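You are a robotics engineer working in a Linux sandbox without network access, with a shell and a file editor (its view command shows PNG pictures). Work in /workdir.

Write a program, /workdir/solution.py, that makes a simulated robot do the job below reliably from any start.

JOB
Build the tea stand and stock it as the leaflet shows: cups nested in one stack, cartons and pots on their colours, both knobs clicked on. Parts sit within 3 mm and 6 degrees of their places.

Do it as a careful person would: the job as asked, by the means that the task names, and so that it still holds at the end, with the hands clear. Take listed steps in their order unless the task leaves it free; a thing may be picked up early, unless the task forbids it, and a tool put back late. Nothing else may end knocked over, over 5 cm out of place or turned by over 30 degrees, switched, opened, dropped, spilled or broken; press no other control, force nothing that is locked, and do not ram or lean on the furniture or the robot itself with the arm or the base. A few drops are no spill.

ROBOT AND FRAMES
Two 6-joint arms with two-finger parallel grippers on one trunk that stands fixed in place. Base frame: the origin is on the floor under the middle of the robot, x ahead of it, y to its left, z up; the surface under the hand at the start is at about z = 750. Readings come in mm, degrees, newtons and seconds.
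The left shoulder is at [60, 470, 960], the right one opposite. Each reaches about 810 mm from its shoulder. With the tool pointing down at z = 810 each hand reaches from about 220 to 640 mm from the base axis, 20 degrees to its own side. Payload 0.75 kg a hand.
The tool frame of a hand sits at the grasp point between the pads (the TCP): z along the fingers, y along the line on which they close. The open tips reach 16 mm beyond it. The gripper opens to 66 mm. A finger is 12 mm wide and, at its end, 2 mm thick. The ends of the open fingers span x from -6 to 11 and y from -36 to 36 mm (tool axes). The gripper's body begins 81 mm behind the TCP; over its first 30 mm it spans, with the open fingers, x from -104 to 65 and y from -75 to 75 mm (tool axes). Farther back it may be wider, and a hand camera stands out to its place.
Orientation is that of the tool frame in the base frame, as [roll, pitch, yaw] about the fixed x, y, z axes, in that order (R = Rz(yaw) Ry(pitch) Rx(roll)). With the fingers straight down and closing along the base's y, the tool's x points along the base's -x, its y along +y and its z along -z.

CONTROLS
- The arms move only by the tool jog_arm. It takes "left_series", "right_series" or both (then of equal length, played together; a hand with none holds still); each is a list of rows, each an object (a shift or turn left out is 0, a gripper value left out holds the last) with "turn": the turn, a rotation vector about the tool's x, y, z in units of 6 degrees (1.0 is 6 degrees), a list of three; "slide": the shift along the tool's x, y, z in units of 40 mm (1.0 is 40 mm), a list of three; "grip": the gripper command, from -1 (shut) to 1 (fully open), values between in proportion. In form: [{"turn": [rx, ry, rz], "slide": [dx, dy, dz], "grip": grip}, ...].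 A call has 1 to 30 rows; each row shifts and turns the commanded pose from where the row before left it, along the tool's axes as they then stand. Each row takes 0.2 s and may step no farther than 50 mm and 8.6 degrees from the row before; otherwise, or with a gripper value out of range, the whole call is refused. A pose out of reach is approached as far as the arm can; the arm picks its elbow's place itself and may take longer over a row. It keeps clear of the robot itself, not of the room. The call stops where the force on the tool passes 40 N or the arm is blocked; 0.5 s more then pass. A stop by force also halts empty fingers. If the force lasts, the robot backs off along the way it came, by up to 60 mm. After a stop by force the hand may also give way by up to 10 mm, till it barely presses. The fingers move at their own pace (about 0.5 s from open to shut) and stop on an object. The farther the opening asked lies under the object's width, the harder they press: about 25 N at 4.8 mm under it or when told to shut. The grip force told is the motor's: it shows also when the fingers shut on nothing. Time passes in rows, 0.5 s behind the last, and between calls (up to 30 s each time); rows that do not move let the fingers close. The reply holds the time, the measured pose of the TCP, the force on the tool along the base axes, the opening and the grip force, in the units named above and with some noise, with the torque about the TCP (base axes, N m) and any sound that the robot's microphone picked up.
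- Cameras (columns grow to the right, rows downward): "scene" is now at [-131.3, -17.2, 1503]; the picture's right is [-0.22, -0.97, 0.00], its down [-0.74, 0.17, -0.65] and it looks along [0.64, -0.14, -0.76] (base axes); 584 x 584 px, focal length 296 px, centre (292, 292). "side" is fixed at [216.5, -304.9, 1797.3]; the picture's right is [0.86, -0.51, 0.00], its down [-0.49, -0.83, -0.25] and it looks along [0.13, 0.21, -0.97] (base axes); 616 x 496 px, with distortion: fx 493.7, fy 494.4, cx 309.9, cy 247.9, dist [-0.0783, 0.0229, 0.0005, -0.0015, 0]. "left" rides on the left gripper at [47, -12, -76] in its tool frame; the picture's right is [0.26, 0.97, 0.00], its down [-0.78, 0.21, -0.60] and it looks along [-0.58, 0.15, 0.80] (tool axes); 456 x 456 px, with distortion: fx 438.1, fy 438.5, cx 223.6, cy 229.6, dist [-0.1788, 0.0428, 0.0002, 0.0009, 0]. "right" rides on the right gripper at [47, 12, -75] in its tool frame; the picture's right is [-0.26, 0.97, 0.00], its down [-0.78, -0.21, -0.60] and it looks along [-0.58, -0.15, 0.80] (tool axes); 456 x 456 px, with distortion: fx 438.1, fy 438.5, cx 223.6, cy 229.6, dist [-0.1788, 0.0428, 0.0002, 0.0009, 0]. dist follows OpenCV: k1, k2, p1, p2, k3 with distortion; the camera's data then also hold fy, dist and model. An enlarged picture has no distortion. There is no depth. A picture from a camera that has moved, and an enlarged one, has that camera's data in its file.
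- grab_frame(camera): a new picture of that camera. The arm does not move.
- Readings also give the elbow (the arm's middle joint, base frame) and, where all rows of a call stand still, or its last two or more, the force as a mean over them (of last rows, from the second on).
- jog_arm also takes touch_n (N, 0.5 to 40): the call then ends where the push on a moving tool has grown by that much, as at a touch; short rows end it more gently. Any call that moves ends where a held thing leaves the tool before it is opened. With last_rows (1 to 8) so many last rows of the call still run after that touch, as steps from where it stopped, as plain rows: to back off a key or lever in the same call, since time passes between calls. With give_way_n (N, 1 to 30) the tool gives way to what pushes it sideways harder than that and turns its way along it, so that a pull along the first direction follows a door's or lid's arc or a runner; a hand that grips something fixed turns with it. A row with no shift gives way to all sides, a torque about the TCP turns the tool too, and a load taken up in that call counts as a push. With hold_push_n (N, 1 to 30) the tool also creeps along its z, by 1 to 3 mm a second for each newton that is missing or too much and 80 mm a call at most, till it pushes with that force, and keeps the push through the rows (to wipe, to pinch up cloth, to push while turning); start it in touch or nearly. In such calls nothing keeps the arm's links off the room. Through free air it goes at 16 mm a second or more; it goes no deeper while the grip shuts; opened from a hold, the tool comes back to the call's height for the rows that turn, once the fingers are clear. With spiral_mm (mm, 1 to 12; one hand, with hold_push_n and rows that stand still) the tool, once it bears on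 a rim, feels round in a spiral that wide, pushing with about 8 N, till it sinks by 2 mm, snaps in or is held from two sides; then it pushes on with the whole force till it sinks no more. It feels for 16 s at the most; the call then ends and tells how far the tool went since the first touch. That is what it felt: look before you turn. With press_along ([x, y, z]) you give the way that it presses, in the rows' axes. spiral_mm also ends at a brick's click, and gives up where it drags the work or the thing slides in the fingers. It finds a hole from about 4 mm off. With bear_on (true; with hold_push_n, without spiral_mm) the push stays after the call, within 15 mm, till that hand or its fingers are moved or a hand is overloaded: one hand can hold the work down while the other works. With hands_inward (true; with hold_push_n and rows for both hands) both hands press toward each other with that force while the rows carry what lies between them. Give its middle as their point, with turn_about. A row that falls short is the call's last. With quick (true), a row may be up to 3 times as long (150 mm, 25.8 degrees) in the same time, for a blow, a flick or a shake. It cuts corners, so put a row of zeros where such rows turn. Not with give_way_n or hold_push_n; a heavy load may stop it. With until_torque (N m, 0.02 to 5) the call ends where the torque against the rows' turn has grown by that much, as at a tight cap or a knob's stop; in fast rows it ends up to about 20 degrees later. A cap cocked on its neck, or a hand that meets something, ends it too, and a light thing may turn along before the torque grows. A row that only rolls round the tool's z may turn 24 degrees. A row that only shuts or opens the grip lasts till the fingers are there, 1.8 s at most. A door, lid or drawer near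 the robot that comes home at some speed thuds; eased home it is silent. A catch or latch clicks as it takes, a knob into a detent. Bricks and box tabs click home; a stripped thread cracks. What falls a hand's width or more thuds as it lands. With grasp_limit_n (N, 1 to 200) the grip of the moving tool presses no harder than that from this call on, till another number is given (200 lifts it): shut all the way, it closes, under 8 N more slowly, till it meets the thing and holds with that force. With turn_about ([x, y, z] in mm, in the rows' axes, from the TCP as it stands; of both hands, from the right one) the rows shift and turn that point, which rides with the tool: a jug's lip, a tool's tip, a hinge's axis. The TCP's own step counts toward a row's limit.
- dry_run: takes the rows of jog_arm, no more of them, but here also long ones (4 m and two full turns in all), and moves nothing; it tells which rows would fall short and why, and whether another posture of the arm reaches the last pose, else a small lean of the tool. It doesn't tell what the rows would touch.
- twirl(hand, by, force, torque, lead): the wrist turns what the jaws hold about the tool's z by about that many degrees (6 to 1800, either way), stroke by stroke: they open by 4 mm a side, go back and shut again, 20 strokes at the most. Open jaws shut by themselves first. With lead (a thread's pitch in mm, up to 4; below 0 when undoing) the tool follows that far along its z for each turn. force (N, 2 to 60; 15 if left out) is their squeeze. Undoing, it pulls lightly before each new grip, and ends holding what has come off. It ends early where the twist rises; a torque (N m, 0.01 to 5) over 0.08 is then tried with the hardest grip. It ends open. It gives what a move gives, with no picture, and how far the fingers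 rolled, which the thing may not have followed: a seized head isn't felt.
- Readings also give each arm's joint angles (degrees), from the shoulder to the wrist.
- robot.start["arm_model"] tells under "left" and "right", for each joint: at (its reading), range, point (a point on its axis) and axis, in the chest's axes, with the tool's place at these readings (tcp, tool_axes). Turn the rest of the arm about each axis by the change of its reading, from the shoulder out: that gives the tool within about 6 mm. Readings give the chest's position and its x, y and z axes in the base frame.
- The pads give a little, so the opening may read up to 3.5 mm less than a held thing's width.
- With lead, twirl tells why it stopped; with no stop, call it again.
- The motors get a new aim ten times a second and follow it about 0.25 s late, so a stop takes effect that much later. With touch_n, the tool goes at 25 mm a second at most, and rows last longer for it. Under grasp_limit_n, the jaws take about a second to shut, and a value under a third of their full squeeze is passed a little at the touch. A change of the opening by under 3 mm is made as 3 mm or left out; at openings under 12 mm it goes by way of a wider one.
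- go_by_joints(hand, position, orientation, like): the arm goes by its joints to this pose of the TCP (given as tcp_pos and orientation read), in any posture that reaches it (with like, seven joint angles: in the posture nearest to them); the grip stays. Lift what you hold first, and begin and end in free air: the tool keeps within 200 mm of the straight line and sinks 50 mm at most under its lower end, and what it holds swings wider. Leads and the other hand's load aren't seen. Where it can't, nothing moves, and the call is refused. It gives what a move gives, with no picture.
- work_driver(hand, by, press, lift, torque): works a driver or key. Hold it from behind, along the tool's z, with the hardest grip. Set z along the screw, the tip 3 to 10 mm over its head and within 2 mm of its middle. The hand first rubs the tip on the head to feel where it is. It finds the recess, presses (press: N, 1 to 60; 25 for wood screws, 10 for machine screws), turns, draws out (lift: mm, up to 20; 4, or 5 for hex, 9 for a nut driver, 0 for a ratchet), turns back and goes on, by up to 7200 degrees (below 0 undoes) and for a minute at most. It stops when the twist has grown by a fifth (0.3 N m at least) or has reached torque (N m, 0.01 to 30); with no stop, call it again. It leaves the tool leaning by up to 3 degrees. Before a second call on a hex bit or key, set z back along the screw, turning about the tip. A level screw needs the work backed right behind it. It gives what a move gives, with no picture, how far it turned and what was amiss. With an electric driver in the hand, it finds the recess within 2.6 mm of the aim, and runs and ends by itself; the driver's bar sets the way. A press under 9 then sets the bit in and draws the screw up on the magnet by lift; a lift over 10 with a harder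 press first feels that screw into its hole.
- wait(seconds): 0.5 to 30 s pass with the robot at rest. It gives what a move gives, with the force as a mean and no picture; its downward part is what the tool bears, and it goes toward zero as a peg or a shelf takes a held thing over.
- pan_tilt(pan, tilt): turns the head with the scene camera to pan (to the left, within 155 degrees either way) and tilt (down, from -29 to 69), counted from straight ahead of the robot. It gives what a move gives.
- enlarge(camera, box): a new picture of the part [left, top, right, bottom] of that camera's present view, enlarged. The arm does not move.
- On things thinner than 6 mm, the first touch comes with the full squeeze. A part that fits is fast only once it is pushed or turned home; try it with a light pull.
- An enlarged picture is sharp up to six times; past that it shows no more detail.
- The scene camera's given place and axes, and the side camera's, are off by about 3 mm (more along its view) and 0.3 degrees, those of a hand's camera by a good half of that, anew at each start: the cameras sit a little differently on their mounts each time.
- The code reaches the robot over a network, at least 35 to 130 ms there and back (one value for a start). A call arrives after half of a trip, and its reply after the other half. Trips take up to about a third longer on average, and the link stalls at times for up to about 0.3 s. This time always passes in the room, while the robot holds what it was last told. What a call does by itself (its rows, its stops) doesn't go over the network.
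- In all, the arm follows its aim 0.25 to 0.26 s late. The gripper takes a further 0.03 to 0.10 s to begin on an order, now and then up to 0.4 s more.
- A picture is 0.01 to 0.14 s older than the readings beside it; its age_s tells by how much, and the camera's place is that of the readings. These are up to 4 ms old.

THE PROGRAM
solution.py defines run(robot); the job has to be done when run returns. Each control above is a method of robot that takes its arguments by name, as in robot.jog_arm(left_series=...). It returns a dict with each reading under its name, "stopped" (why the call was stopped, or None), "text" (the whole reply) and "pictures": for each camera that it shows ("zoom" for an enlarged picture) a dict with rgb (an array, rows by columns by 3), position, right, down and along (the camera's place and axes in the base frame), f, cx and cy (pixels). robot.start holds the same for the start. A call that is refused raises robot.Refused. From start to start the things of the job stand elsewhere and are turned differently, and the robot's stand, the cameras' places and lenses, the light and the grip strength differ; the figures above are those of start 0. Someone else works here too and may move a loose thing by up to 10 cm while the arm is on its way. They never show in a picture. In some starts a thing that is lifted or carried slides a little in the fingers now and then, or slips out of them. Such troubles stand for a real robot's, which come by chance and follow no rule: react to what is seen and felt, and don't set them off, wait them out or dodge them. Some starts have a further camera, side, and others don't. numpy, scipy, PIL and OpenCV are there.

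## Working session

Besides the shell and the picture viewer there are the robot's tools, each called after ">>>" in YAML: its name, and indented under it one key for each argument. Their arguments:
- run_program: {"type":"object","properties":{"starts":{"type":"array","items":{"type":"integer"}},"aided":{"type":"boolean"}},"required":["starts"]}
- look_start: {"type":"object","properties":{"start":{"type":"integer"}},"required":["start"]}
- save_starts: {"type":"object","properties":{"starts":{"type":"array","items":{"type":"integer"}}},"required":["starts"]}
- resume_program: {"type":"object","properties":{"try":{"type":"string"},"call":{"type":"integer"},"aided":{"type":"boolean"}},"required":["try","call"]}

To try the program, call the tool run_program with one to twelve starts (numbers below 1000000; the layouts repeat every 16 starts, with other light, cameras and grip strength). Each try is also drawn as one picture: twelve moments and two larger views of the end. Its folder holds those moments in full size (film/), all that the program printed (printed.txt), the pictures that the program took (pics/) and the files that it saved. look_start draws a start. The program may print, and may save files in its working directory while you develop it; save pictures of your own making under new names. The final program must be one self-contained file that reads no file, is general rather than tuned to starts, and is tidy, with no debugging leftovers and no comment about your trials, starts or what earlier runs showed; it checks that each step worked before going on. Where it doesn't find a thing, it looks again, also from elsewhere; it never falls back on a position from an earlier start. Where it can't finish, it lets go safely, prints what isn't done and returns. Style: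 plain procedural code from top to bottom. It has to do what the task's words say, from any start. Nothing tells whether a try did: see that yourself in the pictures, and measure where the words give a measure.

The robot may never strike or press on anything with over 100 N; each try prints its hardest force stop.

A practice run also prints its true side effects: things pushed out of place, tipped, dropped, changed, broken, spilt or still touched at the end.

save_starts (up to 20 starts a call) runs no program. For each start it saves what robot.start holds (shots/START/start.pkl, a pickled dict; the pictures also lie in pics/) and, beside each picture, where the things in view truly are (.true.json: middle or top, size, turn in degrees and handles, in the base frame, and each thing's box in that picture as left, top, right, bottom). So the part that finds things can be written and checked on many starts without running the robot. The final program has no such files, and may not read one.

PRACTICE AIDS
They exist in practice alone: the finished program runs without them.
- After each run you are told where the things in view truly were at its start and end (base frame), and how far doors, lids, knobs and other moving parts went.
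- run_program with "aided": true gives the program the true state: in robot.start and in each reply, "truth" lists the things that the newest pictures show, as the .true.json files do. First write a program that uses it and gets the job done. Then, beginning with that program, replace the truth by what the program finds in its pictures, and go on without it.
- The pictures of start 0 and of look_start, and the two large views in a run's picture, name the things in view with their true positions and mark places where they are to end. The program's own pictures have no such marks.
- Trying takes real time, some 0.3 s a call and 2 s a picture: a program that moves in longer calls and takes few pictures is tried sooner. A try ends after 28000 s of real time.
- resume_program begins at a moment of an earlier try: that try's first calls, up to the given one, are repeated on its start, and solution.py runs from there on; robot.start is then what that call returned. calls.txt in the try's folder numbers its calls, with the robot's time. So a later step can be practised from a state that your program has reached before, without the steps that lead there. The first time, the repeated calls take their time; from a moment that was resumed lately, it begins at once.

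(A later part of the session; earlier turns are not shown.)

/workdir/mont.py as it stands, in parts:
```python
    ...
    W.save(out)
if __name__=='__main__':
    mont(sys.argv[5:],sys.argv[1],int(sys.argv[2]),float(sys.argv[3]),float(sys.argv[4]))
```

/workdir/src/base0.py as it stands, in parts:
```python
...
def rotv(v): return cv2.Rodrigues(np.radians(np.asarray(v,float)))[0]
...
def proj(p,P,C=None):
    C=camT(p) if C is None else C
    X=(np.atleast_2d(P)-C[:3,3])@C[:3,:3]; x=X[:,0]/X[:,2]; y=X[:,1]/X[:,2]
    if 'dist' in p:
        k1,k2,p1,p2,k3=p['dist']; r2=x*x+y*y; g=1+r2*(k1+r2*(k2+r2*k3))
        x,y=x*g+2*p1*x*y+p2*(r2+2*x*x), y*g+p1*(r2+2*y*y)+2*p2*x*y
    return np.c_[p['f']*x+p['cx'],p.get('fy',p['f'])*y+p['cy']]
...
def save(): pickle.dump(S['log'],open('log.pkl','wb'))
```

View /workdir/tmp/a.png

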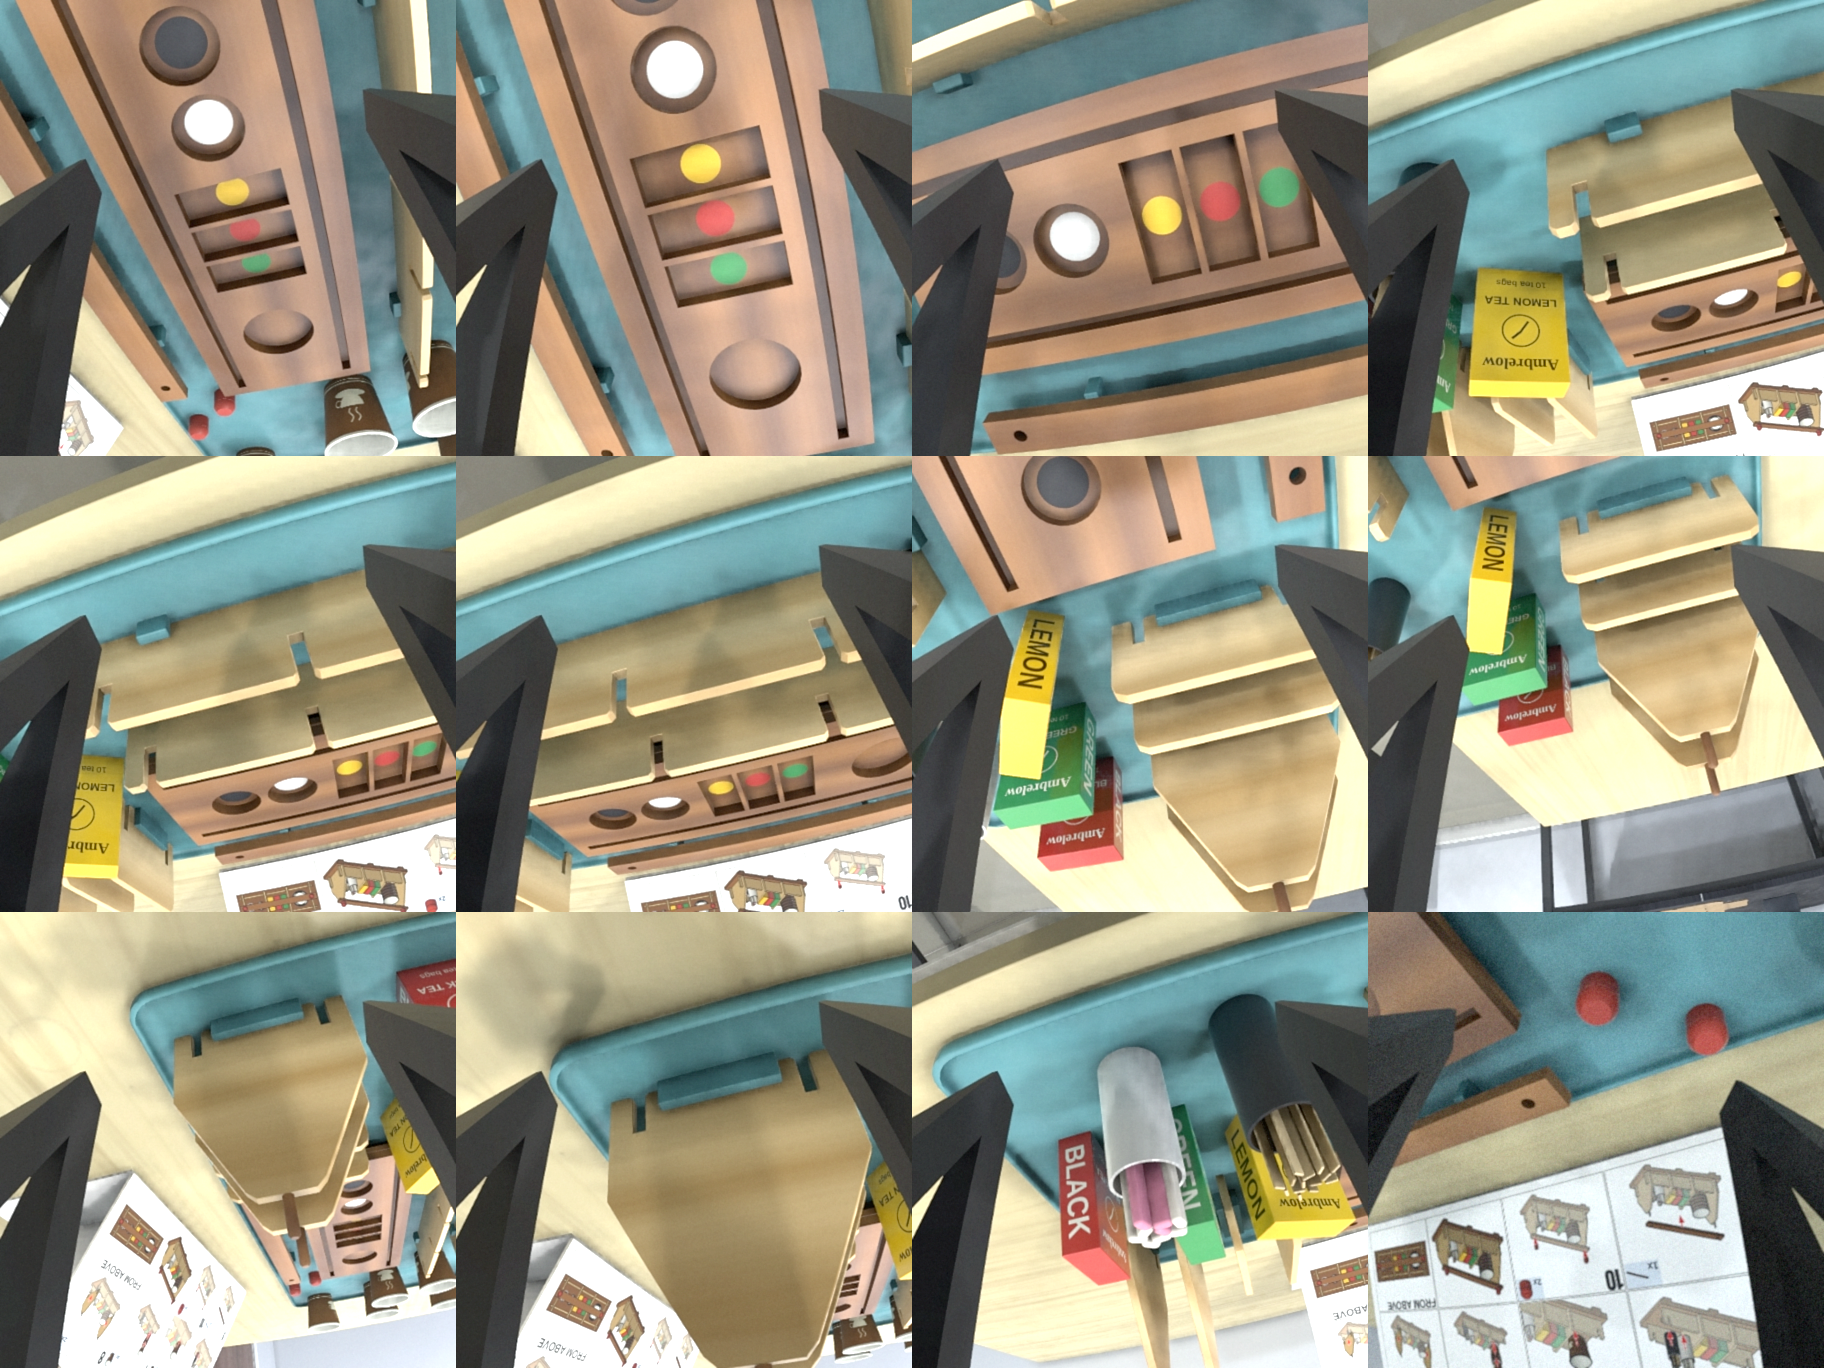

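View /workdir/tmp/b.png

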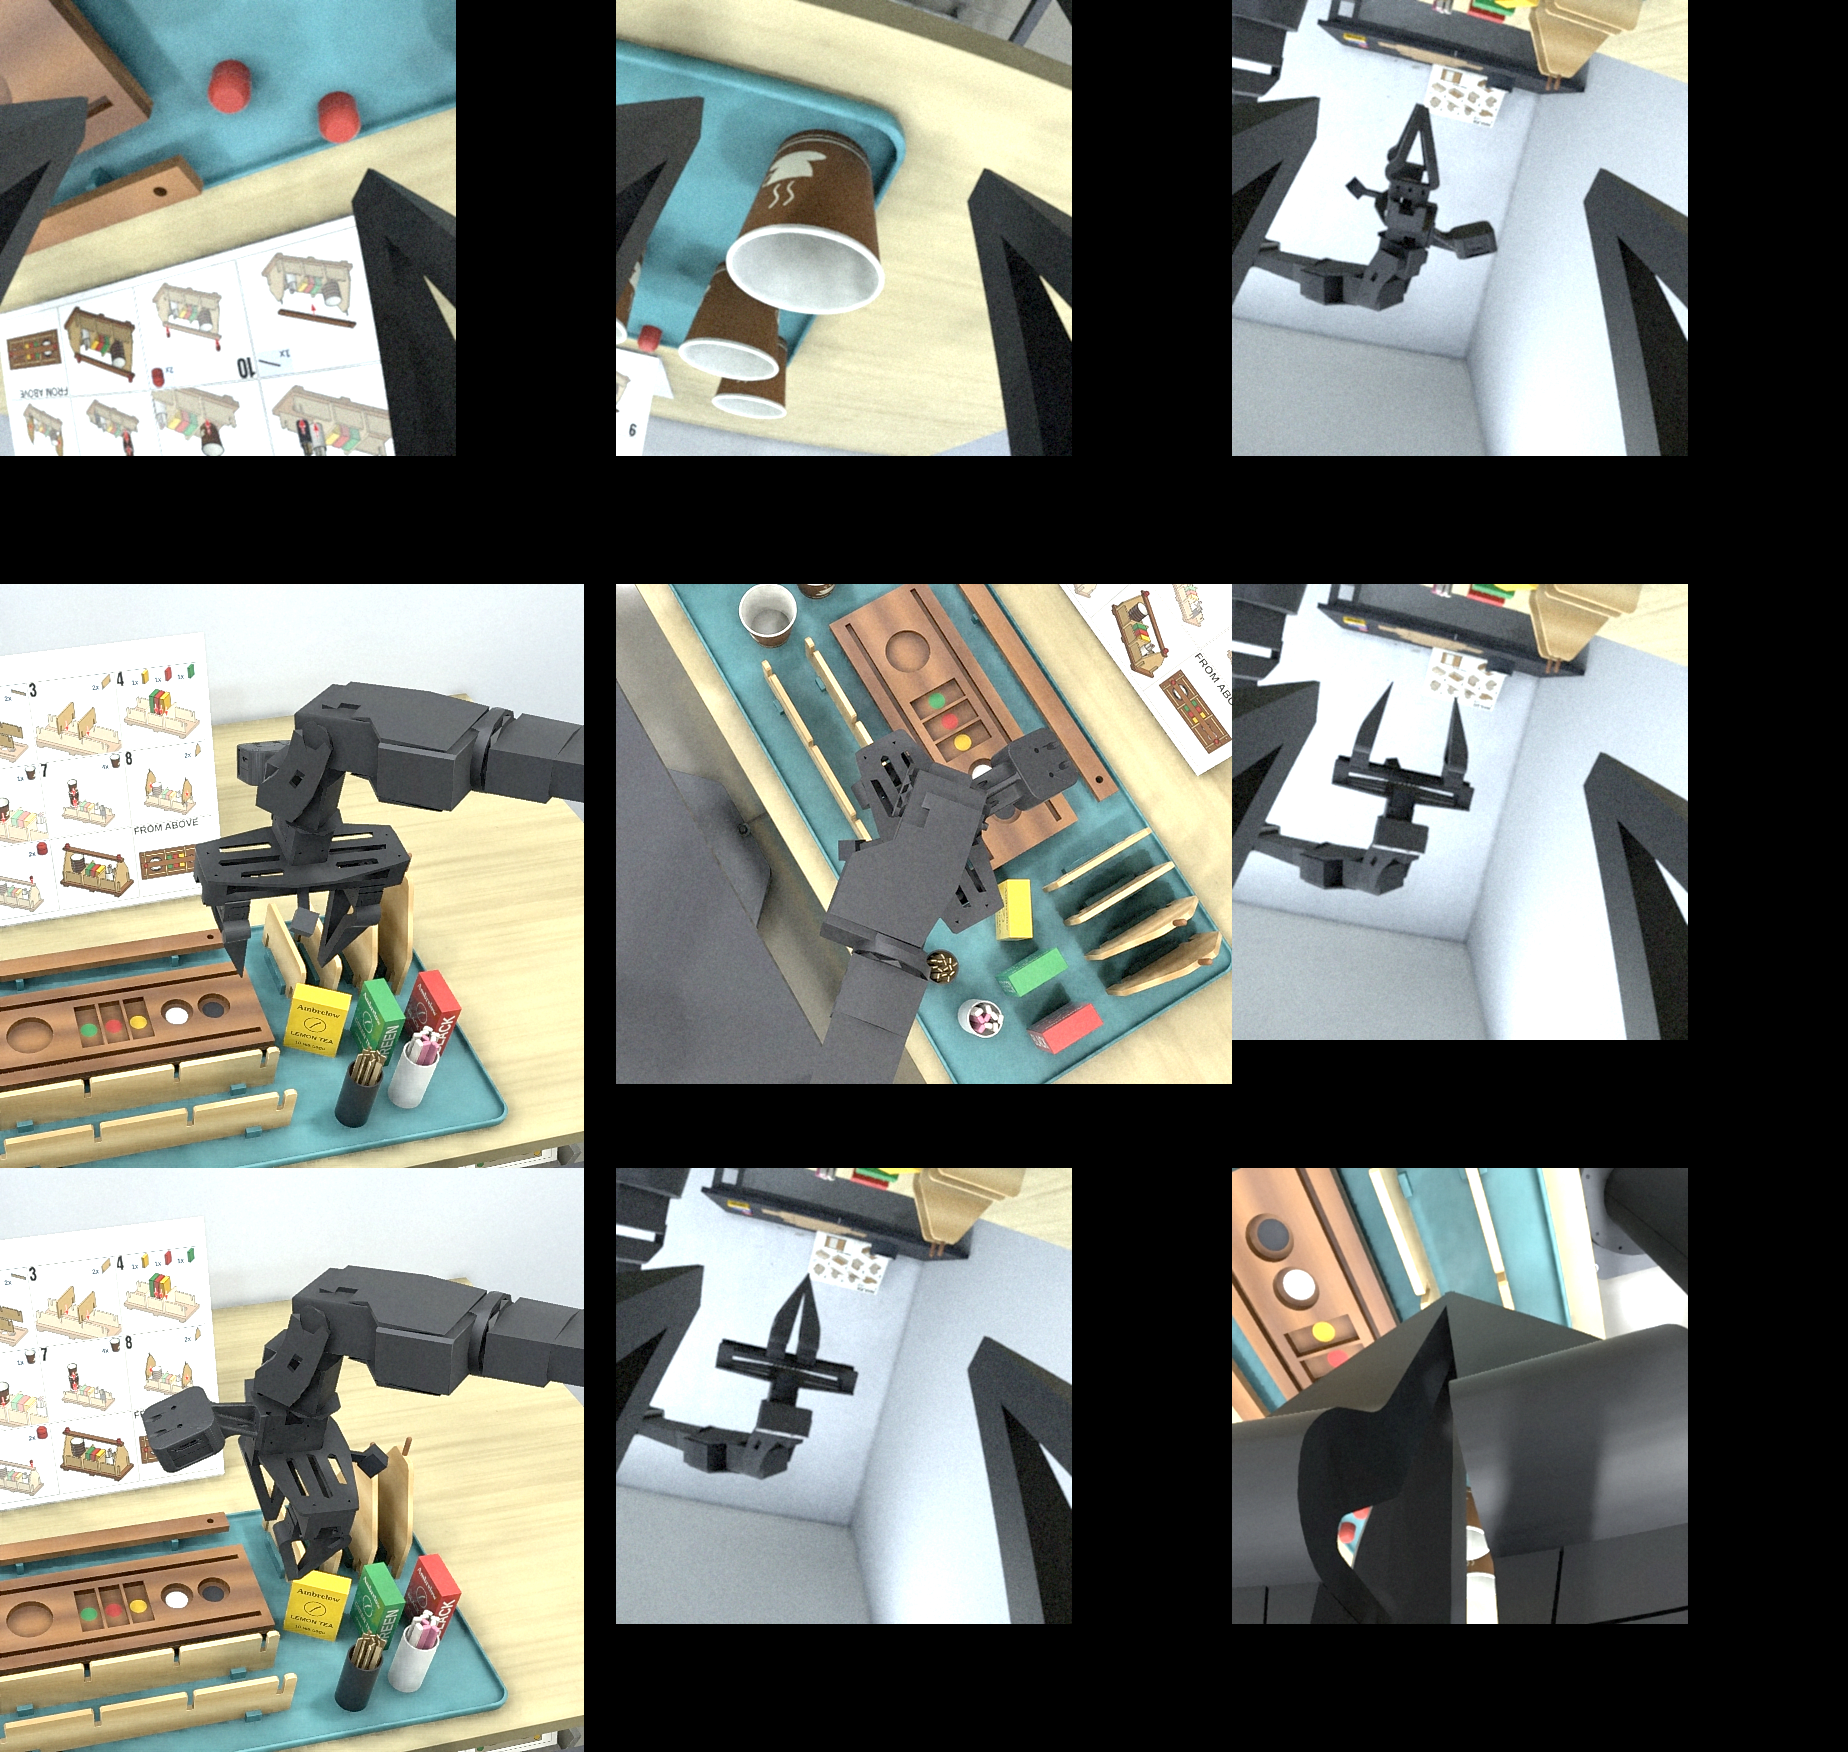

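```bash
cd /workdir; cat > tmp/rect.py <<'EOF'
import sys; sys.path.insert(0,'/workdir/src')
from base0 import *
from PIL import Image
def rect(p,O,U,V,ur,vr,s=5,gain=2.0,C=None,grid=10):
    u=np.arange(ur[0],ur[1],1/s); v=np.arange(vr[1],vr[0],-1/s)
    uu,vv=np.meshgrid(u,v); P=np.asarray(O)+uu.reshape(-1,1)*np.asarray(U)+vv.reshape(-1,1)*np.asarray(V)
    q=(proj(p,P,C)-0.5).astype(np.float32).reshape(len(v),len(u),2)
    im=cv2.remap(p['rgb'],q[...,0],q[...,1],cv2.INTER_CUBIC)
    im=(255*np.clip(im/255*gain,0,1)**.8).astype(np.uint8).copy()
    o=im.copy()
    for x in range(int(np.ceil(ur[0]/grid))*grid,int(ur[1]),grid):
        X=int(round((x-ur[0])*s)); cv2.line(o,(X,0),(X,len(v)),(255,0,255),1); cv2.putText(im,str(x),(X+1,10),0,.33,(255,255,255));cv2.putText(o,str(x),(X+1,10),0,.33,(255,255,255))
    for y in range(int(np.ceil(vr[0]/grid))*grid,int(vr[1]),grid):
        Y=int(round((vr[1]-y)*s)); cv2.line(o,(0,Y),(len(u),Y),(255,0,255),1); cv2.putText(im,str(y),(1,Y-1),0,.33,(255,255,255));cv2.putText(o,str(y),(1,Y-1),0,.33,(255,255,255))
    return cv2.addWeighted(im,.75,o,.25,0)
def stack(ims,f):
    w=max(i.shape[1] for i in ims)
    Image.fromarray(np.vstack([np.pad(i,((0,0),(0,w-i.shape[1]),(0,0))) for i in ims])).save(f)
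if __name__=='__main__':
    L=pickle.load(open('/workdir/runs/004_start0/log.pkl','rb')); P=[l[2] for l in L if l[0]=='pic']
    R=rotv([0,0,-91]); U,V,W=R.T
    a=np.maximum(rect(P[1],[467,-141,781],U,V,(-175,175),(-70,125)),rect(P[3],[467,-141,781],U,V,(-175,175),(-70,125)))
    b=np.maximum(rect(P[6],np.array([321,-139,755])-3*V,U,W,(-175,175),(-10,70)),rect(P[8],np.array([321,-139,755])-3*V,U,W,(-175,175),(-10,70)))
    stack([a,b],'/workdir/tmp/a.png')
EOF
python3 tmp/rect.py
```

```text
(no output)
```

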